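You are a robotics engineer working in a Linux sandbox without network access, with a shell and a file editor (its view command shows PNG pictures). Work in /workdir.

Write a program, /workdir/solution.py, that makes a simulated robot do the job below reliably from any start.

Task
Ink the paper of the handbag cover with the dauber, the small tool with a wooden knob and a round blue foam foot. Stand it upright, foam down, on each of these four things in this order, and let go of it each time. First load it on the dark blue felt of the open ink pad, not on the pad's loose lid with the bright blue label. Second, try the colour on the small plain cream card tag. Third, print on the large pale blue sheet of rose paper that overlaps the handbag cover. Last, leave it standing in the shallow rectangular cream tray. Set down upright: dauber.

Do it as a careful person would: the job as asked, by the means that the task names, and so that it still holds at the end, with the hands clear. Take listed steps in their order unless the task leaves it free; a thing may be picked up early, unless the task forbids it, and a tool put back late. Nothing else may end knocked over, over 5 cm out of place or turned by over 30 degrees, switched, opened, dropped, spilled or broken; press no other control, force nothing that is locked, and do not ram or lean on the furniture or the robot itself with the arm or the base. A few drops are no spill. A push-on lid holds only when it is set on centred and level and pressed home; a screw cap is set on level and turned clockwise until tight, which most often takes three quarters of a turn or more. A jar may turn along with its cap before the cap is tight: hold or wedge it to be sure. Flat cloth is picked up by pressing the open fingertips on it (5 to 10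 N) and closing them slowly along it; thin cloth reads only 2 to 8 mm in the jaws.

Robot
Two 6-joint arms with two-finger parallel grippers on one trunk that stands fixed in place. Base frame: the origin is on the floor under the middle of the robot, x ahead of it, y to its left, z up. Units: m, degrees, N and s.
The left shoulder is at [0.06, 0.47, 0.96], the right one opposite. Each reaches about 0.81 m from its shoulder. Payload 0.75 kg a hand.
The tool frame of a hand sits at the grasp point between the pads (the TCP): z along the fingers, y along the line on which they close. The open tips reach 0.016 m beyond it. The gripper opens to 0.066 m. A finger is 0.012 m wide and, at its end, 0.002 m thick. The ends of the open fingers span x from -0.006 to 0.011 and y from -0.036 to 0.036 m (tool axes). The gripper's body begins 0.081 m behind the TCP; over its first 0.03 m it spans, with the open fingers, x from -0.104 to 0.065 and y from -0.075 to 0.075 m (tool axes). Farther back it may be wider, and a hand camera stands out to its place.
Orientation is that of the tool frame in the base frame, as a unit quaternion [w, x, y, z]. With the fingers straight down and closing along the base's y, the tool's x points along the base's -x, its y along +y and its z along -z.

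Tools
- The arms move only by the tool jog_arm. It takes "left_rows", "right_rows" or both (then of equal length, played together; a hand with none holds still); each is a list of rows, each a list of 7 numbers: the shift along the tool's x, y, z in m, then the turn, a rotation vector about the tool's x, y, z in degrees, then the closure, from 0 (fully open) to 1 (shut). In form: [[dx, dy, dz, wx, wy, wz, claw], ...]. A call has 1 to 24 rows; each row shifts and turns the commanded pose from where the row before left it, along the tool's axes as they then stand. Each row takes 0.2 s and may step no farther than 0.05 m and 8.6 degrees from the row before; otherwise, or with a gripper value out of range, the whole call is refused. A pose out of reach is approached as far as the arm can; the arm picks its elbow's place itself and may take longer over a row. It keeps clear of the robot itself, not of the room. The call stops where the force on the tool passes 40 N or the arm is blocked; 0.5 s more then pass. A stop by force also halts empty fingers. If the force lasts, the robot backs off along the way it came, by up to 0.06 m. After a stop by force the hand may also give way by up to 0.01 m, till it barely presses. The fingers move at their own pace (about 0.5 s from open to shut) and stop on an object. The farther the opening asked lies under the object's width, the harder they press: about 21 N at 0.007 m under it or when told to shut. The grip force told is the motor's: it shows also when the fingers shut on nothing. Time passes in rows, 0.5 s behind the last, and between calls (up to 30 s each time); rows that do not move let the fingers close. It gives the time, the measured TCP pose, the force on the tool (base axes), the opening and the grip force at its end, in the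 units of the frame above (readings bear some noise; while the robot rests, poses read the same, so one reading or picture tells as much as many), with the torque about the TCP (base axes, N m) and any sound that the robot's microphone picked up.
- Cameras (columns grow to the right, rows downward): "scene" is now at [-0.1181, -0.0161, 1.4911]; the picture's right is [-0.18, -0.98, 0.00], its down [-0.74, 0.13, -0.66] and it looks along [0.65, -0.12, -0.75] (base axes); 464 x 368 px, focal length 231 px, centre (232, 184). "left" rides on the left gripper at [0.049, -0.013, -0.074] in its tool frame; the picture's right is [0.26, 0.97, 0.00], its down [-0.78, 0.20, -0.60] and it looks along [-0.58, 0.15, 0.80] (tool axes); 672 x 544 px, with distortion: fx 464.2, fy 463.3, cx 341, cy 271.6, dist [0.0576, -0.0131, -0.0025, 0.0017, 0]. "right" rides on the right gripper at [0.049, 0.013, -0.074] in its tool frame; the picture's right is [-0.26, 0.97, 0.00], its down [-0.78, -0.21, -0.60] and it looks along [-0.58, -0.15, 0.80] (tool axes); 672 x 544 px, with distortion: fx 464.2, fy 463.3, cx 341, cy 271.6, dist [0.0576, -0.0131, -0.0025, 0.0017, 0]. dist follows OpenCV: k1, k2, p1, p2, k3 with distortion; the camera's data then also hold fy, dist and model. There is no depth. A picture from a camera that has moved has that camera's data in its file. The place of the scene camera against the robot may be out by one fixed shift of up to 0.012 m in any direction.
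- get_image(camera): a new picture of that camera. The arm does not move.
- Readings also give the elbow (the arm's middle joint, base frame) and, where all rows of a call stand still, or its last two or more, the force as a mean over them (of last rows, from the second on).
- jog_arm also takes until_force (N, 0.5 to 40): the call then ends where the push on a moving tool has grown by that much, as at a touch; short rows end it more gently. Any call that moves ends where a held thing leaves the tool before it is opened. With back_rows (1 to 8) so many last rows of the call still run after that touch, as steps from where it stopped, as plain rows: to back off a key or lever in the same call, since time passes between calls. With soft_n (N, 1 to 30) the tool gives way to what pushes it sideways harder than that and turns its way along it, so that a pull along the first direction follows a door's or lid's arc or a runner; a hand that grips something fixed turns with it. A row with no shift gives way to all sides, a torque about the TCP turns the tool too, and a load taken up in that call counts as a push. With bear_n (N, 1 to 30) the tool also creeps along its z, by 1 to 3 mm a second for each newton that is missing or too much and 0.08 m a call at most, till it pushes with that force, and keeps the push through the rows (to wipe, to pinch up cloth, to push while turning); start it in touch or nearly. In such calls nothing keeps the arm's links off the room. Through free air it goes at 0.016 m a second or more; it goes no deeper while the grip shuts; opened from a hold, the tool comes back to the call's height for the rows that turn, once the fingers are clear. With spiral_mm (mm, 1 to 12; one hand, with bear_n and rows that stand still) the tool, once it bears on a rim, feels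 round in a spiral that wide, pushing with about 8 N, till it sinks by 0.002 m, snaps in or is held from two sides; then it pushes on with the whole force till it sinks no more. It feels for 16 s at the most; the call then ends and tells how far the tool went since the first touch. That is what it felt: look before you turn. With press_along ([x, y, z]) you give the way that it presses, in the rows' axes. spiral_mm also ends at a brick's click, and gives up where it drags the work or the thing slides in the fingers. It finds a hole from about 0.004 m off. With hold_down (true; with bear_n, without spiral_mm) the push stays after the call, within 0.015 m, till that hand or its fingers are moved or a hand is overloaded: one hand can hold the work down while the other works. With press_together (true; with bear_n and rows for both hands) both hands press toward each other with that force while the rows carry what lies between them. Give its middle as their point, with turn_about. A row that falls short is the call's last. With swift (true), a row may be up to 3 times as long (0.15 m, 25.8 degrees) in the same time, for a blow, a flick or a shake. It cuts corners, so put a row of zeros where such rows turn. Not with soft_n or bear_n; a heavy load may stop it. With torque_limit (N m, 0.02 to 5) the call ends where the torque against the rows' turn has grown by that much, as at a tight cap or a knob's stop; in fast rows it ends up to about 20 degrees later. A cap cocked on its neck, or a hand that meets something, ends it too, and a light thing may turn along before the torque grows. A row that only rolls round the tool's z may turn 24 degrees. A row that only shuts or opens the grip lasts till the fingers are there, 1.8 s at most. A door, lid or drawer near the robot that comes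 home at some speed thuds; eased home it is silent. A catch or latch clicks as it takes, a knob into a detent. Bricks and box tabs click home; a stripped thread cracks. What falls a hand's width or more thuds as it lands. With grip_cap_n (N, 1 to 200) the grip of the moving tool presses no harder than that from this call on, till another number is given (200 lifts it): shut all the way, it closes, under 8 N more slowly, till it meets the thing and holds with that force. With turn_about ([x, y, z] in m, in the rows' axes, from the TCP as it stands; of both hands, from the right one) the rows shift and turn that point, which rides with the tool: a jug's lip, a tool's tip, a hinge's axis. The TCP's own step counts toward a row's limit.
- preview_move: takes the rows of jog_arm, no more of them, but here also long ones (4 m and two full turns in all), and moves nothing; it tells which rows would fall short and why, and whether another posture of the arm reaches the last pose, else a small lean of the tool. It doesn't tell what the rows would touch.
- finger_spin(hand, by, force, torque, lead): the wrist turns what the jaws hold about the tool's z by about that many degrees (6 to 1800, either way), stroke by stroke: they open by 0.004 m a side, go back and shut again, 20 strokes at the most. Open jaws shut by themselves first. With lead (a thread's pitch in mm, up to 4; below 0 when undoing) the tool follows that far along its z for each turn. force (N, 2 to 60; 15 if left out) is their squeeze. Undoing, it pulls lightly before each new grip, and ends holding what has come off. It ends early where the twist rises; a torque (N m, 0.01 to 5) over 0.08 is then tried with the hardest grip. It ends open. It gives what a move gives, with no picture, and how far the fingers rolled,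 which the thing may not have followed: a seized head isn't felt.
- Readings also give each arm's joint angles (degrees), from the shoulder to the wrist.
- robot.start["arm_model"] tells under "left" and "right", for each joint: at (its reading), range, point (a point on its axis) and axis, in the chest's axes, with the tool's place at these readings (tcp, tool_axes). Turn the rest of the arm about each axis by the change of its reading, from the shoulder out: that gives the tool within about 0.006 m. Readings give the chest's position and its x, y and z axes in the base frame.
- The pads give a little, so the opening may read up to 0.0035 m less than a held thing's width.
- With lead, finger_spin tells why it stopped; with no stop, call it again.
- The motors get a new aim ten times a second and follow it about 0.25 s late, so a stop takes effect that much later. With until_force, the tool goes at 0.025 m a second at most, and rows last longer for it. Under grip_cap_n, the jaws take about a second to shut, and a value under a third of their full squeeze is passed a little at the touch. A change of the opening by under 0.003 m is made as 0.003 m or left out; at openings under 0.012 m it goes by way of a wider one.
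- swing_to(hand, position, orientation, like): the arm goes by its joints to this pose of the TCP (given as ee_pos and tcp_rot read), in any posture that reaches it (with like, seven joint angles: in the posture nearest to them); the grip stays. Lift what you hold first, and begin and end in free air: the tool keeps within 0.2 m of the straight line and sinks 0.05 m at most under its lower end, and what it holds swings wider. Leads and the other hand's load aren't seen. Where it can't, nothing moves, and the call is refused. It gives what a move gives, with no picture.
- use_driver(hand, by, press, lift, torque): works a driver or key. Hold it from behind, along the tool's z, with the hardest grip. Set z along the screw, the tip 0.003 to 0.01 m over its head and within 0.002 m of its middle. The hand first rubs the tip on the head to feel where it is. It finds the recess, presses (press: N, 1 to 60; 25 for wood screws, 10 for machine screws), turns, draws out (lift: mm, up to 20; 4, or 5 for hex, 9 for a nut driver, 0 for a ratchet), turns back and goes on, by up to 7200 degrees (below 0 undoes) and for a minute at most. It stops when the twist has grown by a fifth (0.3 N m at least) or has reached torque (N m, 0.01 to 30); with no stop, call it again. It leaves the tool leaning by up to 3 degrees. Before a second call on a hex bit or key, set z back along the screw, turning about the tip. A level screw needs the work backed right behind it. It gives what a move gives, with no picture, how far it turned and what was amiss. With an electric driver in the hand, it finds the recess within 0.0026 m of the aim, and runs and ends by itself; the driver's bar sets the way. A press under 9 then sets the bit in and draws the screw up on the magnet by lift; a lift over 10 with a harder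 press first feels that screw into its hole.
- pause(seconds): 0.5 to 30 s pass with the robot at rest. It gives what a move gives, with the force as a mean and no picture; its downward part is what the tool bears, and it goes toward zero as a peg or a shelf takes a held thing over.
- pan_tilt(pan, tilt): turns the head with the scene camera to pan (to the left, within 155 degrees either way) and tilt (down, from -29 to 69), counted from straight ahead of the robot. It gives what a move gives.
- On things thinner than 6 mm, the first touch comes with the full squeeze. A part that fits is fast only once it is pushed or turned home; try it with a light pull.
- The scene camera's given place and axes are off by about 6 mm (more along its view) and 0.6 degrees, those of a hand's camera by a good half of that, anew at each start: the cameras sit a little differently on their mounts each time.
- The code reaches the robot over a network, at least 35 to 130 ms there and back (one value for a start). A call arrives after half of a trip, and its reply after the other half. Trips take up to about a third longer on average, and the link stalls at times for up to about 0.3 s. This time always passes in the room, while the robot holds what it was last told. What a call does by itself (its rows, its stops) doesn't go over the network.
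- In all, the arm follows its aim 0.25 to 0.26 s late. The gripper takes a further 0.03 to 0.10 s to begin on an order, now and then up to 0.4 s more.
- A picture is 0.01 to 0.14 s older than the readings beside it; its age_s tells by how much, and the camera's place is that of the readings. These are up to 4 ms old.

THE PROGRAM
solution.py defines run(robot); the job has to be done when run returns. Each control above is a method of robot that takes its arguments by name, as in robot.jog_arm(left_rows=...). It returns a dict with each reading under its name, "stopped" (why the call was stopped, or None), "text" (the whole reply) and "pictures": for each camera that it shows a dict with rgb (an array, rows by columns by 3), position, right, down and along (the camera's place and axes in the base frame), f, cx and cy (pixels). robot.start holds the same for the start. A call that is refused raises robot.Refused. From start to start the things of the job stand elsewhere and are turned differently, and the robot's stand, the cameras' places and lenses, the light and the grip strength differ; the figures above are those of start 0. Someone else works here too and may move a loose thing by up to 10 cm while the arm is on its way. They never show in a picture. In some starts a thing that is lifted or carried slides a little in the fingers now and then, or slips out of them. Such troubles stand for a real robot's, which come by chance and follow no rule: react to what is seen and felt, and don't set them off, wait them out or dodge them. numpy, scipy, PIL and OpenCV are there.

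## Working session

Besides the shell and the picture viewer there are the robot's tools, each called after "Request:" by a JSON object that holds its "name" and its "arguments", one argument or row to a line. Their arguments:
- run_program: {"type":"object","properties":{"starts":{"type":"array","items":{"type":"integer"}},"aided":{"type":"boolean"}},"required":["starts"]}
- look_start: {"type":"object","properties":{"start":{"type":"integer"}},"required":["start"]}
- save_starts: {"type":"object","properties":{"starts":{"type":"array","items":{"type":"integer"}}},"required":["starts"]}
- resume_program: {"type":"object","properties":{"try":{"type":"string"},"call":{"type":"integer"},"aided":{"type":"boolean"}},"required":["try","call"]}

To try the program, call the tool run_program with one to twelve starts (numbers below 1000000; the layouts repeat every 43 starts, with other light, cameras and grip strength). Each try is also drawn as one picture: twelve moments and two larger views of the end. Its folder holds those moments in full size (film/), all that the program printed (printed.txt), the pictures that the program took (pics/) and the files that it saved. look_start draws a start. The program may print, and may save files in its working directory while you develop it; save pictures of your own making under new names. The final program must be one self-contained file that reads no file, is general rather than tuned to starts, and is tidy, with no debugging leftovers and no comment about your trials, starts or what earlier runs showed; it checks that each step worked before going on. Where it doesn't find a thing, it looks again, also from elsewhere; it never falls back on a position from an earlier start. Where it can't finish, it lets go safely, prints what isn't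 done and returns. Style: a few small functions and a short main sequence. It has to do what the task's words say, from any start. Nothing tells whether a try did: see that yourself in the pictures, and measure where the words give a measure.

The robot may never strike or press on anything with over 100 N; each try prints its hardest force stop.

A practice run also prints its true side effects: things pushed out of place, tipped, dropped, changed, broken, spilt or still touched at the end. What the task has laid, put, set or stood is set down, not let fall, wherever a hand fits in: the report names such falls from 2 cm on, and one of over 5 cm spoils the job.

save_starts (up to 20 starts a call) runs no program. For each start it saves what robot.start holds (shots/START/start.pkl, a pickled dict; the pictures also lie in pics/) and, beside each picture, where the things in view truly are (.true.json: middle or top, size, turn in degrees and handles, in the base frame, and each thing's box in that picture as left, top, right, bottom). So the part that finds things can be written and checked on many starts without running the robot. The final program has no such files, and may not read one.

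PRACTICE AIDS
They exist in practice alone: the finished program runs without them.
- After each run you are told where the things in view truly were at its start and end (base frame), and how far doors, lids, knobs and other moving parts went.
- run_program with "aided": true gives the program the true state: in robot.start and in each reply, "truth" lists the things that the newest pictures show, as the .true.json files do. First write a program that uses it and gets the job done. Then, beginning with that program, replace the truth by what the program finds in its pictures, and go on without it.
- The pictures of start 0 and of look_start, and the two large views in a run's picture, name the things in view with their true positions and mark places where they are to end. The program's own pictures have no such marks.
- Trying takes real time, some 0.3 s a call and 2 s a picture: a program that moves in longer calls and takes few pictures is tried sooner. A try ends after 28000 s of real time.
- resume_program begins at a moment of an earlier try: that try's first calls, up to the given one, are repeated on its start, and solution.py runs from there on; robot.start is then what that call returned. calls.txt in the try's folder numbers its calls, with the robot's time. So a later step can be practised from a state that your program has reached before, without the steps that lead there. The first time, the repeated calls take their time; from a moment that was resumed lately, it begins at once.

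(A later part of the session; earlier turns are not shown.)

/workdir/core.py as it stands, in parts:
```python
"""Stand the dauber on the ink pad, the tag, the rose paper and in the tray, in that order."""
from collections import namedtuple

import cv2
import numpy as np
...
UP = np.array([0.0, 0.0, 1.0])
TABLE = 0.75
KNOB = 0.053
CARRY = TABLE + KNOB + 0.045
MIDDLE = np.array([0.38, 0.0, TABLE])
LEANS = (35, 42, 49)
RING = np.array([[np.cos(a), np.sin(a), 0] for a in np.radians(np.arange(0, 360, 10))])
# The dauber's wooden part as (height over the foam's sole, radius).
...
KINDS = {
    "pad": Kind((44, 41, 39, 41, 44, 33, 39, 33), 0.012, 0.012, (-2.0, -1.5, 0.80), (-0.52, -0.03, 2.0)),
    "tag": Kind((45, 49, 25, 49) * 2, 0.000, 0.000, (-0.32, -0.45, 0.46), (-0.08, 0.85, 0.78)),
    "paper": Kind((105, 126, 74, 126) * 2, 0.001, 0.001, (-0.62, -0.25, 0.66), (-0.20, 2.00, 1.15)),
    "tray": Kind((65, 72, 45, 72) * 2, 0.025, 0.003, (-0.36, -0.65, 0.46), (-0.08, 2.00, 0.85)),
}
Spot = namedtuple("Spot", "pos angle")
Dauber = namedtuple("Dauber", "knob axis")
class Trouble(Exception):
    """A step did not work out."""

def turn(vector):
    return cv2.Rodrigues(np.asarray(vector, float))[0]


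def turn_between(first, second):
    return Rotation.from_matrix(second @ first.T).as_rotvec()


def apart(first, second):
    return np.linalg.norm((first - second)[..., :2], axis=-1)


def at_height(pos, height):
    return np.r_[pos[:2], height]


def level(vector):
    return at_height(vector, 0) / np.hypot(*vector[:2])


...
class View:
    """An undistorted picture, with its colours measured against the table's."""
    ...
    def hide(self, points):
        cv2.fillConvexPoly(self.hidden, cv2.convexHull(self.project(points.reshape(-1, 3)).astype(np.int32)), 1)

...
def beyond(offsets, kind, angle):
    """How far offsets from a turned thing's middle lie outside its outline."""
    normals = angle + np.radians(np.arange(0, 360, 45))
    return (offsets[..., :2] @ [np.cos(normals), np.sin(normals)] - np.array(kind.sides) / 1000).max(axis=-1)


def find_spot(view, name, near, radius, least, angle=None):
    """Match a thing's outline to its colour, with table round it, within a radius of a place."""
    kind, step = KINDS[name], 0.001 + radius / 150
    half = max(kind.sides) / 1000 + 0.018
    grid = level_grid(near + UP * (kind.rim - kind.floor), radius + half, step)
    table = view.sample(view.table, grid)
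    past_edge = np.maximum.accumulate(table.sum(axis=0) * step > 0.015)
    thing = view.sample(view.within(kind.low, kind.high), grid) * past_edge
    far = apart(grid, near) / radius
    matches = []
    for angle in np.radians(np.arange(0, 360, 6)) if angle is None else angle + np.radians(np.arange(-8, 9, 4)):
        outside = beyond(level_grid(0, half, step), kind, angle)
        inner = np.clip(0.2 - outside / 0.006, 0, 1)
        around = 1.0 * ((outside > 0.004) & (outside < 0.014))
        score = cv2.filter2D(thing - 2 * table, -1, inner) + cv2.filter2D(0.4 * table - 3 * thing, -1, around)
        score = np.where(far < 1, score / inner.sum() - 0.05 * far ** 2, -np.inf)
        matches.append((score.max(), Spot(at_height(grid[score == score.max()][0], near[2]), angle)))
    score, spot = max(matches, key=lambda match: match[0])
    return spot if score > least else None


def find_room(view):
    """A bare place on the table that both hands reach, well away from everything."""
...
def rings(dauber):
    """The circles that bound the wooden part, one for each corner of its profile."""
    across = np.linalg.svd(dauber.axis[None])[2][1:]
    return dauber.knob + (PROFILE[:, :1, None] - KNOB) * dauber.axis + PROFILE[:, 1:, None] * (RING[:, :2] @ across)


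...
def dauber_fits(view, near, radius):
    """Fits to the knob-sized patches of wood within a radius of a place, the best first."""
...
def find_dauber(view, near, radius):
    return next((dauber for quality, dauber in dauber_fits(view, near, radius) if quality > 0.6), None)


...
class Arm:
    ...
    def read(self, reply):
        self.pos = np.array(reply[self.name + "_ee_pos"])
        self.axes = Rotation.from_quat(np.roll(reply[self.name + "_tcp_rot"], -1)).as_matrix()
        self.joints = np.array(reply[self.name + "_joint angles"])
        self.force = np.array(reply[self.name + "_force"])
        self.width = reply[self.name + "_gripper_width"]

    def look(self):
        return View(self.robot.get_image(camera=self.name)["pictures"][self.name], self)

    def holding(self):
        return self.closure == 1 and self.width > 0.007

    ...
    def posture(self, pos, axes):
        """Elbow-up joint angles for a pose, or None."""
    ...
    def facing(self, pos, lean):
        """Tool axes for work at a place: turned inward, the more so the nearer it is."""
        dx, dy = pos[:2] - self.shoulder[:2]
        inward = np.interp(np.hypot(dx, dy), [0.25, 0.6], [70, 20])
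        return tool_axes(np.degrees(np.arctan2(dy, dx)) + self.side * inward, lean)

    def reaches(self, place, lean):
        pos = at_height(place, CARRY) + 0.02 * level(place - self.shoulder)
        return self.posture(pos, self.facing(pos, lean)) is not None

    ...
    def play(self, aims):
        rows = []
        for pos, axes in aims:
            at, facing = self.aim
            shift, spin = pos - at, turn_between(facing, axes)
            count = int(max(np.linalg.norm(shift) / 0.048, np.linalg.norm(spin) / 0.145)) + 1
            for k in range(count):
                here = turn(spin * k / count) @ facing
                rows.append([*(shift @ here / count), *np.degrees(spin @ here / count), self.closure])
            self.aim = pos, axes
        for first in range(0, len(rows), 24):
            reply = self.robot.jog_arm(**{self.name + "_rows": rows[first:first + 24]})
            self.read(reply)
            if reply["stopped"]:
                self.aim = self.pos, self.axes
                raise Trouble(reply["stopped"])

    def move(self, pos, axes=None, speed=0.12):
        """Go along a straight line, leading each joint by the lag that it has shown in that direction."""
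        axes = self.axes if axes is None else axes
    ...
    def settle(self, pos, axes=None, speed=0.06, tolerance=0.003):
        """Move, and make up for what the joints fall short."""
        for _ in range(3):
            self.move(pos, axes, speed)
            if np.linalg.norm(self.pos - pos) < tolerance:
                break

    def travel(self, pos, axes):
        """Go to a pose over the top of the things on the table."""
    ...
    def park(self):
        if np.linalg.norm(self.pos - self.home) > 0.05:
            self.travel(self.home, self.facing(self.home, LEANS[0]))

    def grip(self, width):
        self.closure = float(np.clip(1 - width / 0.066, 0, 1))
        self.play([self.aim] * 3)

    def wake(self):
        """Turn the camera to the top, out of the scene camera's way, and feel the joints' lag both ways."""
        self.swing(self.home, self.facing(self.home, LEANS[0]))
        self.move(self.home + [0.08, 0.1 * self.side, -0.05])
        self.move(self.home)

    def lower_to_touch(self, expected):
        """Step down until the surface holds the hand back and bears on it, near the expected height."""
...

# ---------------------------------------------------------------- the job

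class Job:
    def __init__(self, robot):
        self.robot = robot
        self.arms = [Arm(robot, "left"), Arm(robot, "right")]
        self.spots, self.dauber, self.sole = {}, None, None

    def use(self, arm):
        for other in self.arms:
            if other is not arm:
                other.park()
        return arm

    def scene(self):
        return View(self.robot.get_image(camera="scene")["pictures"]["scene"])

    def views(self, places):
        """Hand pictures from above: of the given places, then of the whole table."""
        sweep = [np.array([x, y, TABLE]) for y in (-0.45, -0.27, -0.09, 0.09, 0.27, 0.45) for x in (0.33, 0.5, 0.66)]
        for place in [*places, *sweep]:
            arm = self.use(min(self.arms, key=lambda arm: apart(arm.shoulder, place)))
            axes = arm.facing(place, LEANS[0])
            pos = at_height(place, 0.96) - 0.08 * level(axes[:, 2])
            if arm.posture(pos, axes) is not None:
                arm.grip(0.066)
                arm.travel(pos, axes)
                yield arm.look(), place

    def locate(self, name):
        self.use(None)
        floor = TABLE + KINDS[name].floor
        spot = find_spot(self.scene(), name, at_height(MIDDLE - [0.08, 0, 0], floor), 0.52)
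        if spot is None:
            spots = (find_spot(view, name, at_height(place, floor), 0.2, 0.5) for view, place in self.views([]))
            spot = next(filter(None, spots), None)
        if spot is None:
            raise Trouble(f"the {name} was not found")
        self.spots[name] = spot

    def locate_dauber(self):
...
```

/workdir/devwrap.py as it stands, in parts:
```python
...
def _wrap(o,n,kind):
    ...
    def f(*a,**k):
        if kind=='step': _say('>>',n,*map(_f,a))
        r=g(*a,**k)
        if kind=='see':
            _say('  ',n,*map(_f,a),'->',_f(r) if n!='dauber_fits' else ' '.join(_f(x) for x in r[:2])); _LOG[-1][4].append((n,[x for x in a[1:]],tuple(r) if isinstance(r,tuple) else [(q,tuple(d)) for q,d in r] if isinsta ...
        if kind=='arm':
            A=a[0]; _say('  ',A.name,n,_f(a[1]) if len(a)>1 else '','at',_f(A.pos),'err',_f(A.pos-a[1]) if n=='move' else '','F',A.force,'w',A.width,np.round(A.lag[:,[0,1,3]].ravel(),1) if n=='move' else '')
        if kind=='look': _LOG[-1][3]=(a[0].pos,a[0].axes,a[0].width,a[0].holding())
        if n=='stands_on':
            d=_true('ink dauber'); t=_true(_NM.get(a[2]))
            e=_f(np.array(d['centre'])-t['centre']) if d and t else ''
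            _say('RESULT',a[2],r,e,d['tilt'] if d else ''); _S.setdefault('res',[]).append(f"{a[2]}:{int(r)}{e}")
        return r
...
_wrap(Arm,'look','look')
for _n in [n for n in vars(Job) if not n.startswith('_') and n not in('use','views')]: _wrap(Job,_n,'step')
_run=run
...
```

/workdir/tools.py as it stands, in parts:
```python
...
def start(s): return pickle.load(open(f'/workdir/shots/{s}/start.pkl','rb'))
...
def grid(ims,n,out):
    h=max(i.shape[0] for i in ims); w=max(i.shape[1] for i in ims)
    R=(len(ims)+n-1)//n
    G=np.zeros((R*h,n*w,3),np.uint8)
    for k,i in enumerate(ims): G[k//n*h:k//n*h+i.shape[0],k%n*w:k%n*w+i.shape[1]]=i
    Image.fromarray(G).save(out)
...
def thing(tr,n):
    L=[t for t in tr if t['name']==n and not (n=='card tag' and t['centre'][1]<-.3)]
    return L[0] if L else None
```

View /workdir/tmp/a.png

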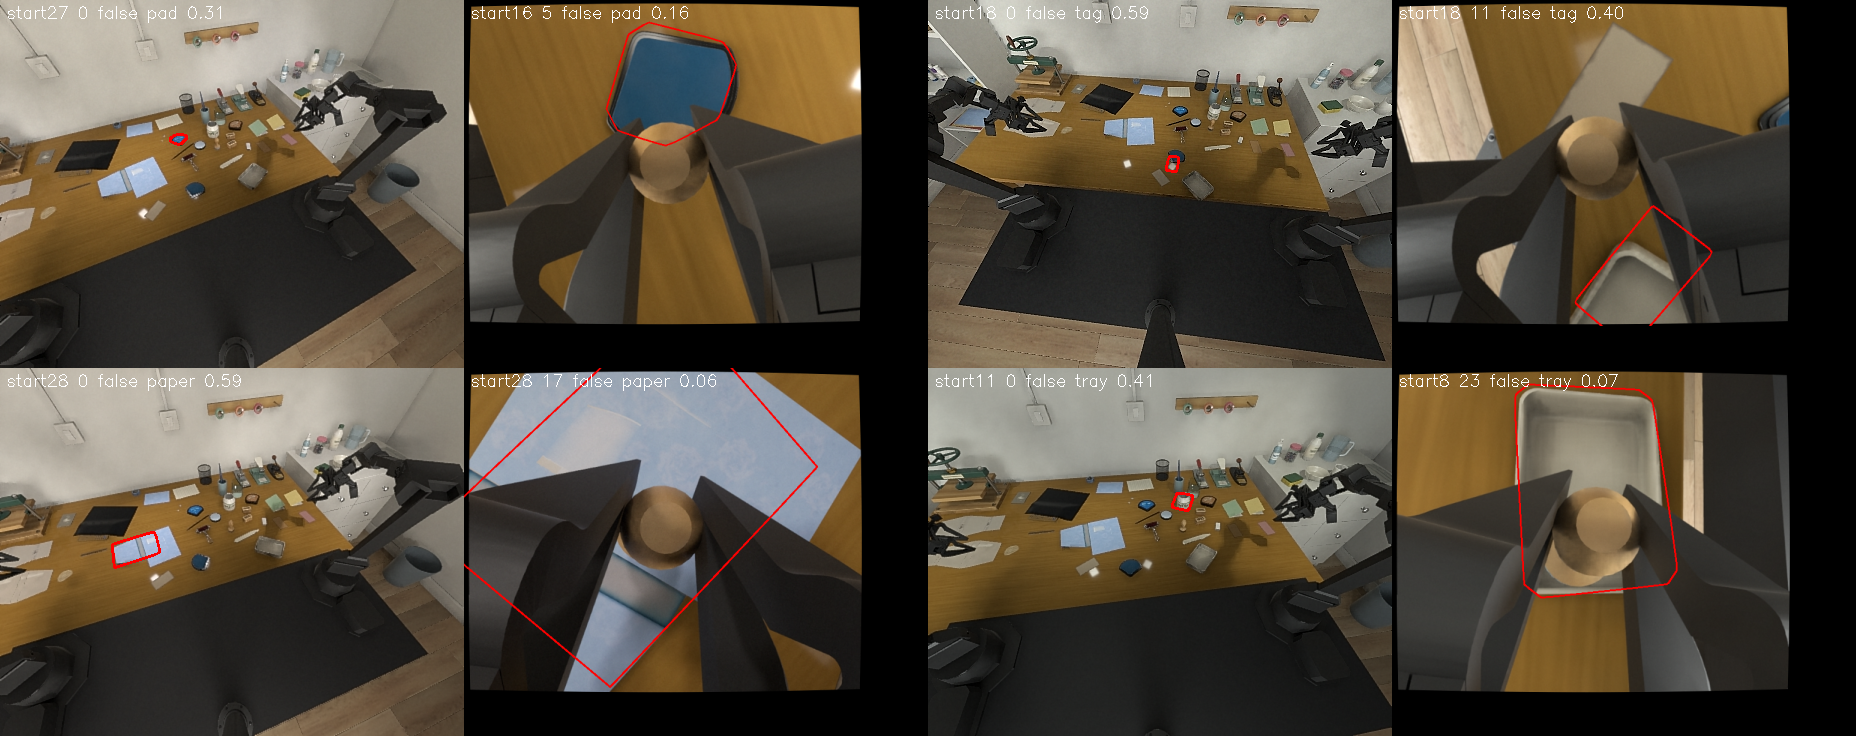

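```bash
cd /workdir && python - <<'E'
s=open('core.py').read()
s=s.replace('''    far = apart(grid, near) / radius
    matches''','''    prior = np.where(apart(grid, near) < radius, -0.15 * np.tanh(apart(grid, near) / 0.1), -np.inf)
    matches''')
s=s.replace('''        score = np.where(far < 1, score / inner.sum() - 0.05 * far ** 2, -np.inf)
        matches.append((score.max(), Spot(at_height(grid[score == score.max()][0], near[2]), angle)))
    score, spot = max(matches, key=lambda match: match[0])
''','''        score /= inner.sum()
        at = np.unravel_index((score + prior).argmax(), score.shape)
        matches.append((score[at] + prior[at], score[at], Spot(at_height(grid[at], near[2]), angle)))
    _, score, spot = max(matches, key=lambda match: match[0])
''')
s=s.replace('''                raise Trouble(reply["stopped"])
''','''                raise Trouble(reply["stopped"])
        if self.closure == 1 and not self.holding():
            raise Trouble("the dauber is not in the fingers")
''')
s=s.replace('''LEANS = (35, 42, 49)
''','''SWEEP = [np.array([x, y, TABLE]) for y in (-0.27, -0.09, 0.09, 0.27, 0.45, -0.45) for x in (0.33, 0.5, 0.66)]
LEANS = (35, 42, 49)
''')
a=s.index('# ---------------------------------------------------------------- the job')
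s=s[:a]+'''# ---------------------------------------------------------------- the job

class Job:
    def __init__(self, robot):
        self.robot = robot
        self.arms = [Arm(robot, "left"), Arm(robot, "right")]
        self.arm, self.lean = self.arms[0], LEANS[0]
        self.spots, self.dauber = {}, None
        self.sole = self.taken_from = self.last_seen = None

    def use(self, arm, lean=LEANS[0]):
        if arm is not self.arm:
            self.arm.park()
        self.arm, self.lean = arm, lean

    def scene(self):
        return View(self.robot.get_image(camera="scene")["pictures"]["scene"])

    def views(self, places):
        """Hand pictures of places, from above."""
        for place in places:
            arm = min(self.arms, key=lambda arm: apart(arm.shoulder, place))
            axes = arm.facing(place, LEANS[0])
            for back in (0.04, 0.1):
                pos = at_height(place, 0.96) - back * level(axes[:, 2])
                if pos[0] > 0.2 and arm.posture(pos, axes) is not None:
                    self.use(arm)
                    arm.grip(0.066)
                    arm.travel(pos, axes)
                    yield arm.look(), place
                    break

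    def locate(self, name):
        """Find the things with the scene camera; search for this one with the hand cameras if need be."""
        self.arm.park()
        view = self.scene()
        spots = {each: find_spot(view, each, at_height(MIDDLE, TABLE + kind.floor), 0.46, 0.62) for each, kind in KINDS.items()}
        self.spots.update({each: spot for each, spot in spots.items() if spot})
        if name not in self.spots:
            floor = TABLE + KINDS[name].floor
            spots = (find_spot(view, name, at_height(place, floor), 0.2, 0.62) for view, place in self.views(SWEEP))
            self.spots[name] = first(spots, f"the {name} was not found")

    def dauber_places(self):
        if self.last_seen is not None:
            yield self.last_seen
        self.arm.park()
        yield from (fit.knob for _, fit in dauber_fits(self.scene(), at_height(MIDDLE, TABLE + KNOB), 0.46)[:4])
        yield from SWEEP

    def locate_dauber(self):
        fits = (find_dauber(view, at_height(place, TABLE + KNOB), 0.2) for view, place in self.views(self.dauber_places()))
        self.dauber = first(fits, "the dauber was not found")

    def plan(self, place):
        """Choose a hand and its lean; tells whether it reaches the place, or only the table's middle."""
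        for goal in (place, MIDDLE):
            for lean in LEANS:
                for arm in sorted(self.arms, key=lambda arm: apart(arm.shoulder, goal) + apart(arm.pos, self.dauber.knob) / 2):
                    if arm.reaches(self.dauber.knob, lean) and arm.reaches(goal, lean):
                        self.use(arm, lean)
                        return goal is place
        raise Trouble("the dauber is out of reach")

    def pick(self):
        """Close in on the knob, looking again at each stop, then grip and lift."""
        arm = self.arm
        arm.grip(0.05)
        for rise in (0.06, 0):
            for _ in range(3):
                last, axes = self.dauber.knob, arm.facing(self.dauber.knob, self.lean)
                arm.travel(last - 0.045 * axes[:, 2] + rise * UP, axes)
                self.dauber = first([find_dauber(arm.look(), last, 0.15)], "the dauber is not where it was")
                if apart(self.dauber.knob, last) < 0.012 + rise / 4:
                    break
        arm.settle(self.dauber.knob, axes)
        self.sole = (self.dauber.knob - arm.pos) @ arm.axes * [1, 0, 1] - KNOB * self.dauber.axis @ arm.axes
        self.taken_from = arm.pos + arm.axes @ self.sole
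        arm.grip(0)
        arm.settle(at_height(arm.pos, CARRY), axes, tolerance=0.006)

    def carry(self, name):
        """Bring the dauber up to a thing until the hand camera shows it just ahead."""
        arm, shortfalls = self.arm, [0.05, 0.12, -0.02]
        for _ in range(6):
            last = self.spots[name]
            axes = arm.facing(last.pos, self.lean)
            pos = at_height(last.pos, CARRY) - shortfalls[0] * level(axes[:, 2])
            arm.move(np.maximum(pos, [0.23, -1, 0]), axes)
            spot = find_spot(arm.look(), name, last.pos, 0.14, 0.28, last.angle if name == "paper" else None)
            if spot and apart(spot.pos, last.pos) < 0.045 and shortfalls[0] == 0.05:
                return spot
            if spot:
                self.spots[name], shortfalls = spot, [0.05, 0.12, -0.02]
            else:
                shortfalls = np.roll(shortfalls, -1)
        raise Trouble(f"the {name} is not where it was")

    def line_up(self, name, spot):
        """Centre the foam just over a thing, by what shows of it round the fingers."""
        axes = self.arm.facing(spot.pos, self.lean)
        for height in (CARRY, spot.pos[2] + KNOB + 0.025):
            self.arm.settle(at_height(spot.pos - axes @ self.sole, height), axes, tolerance=0.005)
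            spot = first([find_spot(self.arm.look(), name, spot.pos, 0.015, -0.03, spot.angle)], f"the {name} has moved")
        return spot.pos

    def set_down(self, place):
        """Lower the foam onto a place until it bears, let go and draw back."""
        arm, axes = self.arm, self.arm.facing(place, self.lean)
        stand = place - axes @ self.sole
        if apart(arm.pos, stand) > 0.025:
            arm.move(at_height(arm.pos, CARRY))
            arm.move(at_height(stand, CARRY), axes)
        arm.settle(stand + 0.025 * UP, axes, tolerance=0.0025)
        arm.lower_to_touch(stand[2])
        self.dauber = Dauber(arm.pos, UP)
        arm.grip(0.05)
        arm.move(arm.pos - 0.045 * axes[:, 2] + 0.06 * UP, axes, 0.08)

    def stands_on(self, name):
        view = self.arm.look()
        self.dauber = first([find_dauber(view, self.dauber.knob, 0.04)], "the dauber does not stand")
        sole = self.dauber.knob - KNOB * self.dauber.axis
        view.hide(rings(self.dauber))
        spot = first([find_spot(view, name, sole, 0.05, 0.35)], f"the {name} is not under the dauber")
        self.spots[name] = spot._replace(pos=at_height(spot.pos, TABLE + KINDS[name].floor))
        return beyond(sole - spot.pos, KINDS[name], spot.angle) < -0.014 and apart(sole, spot.pos) < 0.03

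    def try_step(self, name):
        """Move the dauber once; tells whether it now stands on the thing."""
        if name not in self.spots:
            self.locate(name)
        if self.dauber is None:
            self.locate_dauber()
        direct = self.plan(self.spots[name].pos)
        self.pick()
        if not direct:
            self.set_down(find_room(self.scene()))
            return False
        self.set_down(self.line_up(name, self.carry(name)))
        return self.stands_on(name)

    def recover(self):
        """Put a held dauber back, let go, rise, and forget where things were."""
        arm = self.arm
        with suppress(Trouble, self.robot.Refused):
            if arm.holding():
                self.set_down(self.taken_from)
        self.spots, self.dauber, self.last_seen = {}, None, arm.pos
        with suppress(Trouble, self.robot.Refused):
            arm.grip(0.05)
            arm.move(at_height(arm.pos, max(arm.pos[2], 0.92)))


def run(robot):
    job, todo = Job(robot), list(KINDS)
    for arm in job.arms:
        arm.wake()
    for _ in range(14):
        try:
            if job.try_step(todo[0]):
                todo.pop(0)
        except (Trouble, robot.Refused) as trouble:
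            print(f"On the way to the {todo[0]}: {trouble}")
            job.recover()
        if not todo:
            break
    job.arm.park()
    print(f"Not done: standing the dauber on the {', '.join(todo)}" if todo else "Done")
'''
s=s.replace("from collections import namedtuple\n","from collections import namedtuple\nfrom contextlib import suppress\n")
s=s.replace('''def turn(vector):''','''def first(findings, complaint):
    for finding in findings:
        if finding is not None:
            return finding
    raise Trouble(complaint)


def turn(vector):''')
s=s.replace("for first in range(0, len(rows), 24):","for start in range(0, len(rows), 24):").replace("rows[first:first + 24]","rows[start:start + 24]")
s=s.replace("def turn_between(first, second):\n    return Rotation.from_matrix(second @ first.T)","def turn_between(one, other):\n    return Rotation.from_matrix(other @ one.T)")
s=s.replace("def apart(first, second):\n    return np.linalg.norm((first - second)","def apart(one, other):\n    return np.linalg.norm((one - other)")
open('core.py','w').write(s)
d=open('devwrap.py').read()
d=d.replace("_NM.get(a[2])","_NM.get(a[1])").replace("'RESULT',a[2]","'RESULT',a[1]").replace('f"{a[2]}:','f"{a[1]}:').replace("not in('use','views')","not in('views','dauber_places')")
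open('devwrap.py','w').write(d)
E
cat core.py devwrap.py > solution.py; python -c "import solution"; python -c "print([(s,s%43) for s in (1007,2039,3116,4061,5143,6175,7001,8003,9005,10001,52345,777001)])"; python - <<'E'
from tools import *
print(np.array(start(0)['arm_model']['right']['range']))
print([k*43*37+l for k,l in zip(range(1,13),(18,19,20,25,26,0,1,2,3,4,5,7))])
E
```

```text
[(1007, 18), (2039, 18), (3116, 20), (4061, 19), (5143, 26), (6175, 26), (7001, 35), (8003, 5), (9005, 18), (10001, 25), (52345, 14), (777001, 34)]
[[-175.  175.]
 [-104.   70.]
 [   0.    0.]
 [   2.  178.]
 [-175.  175.]
 [-105.  126.]
 [-175.  175.]]
[1609, 3201, 4793, 6389, 7981, 9546, 11138, 12730, 14322, 15914, 17506, 19099]
```

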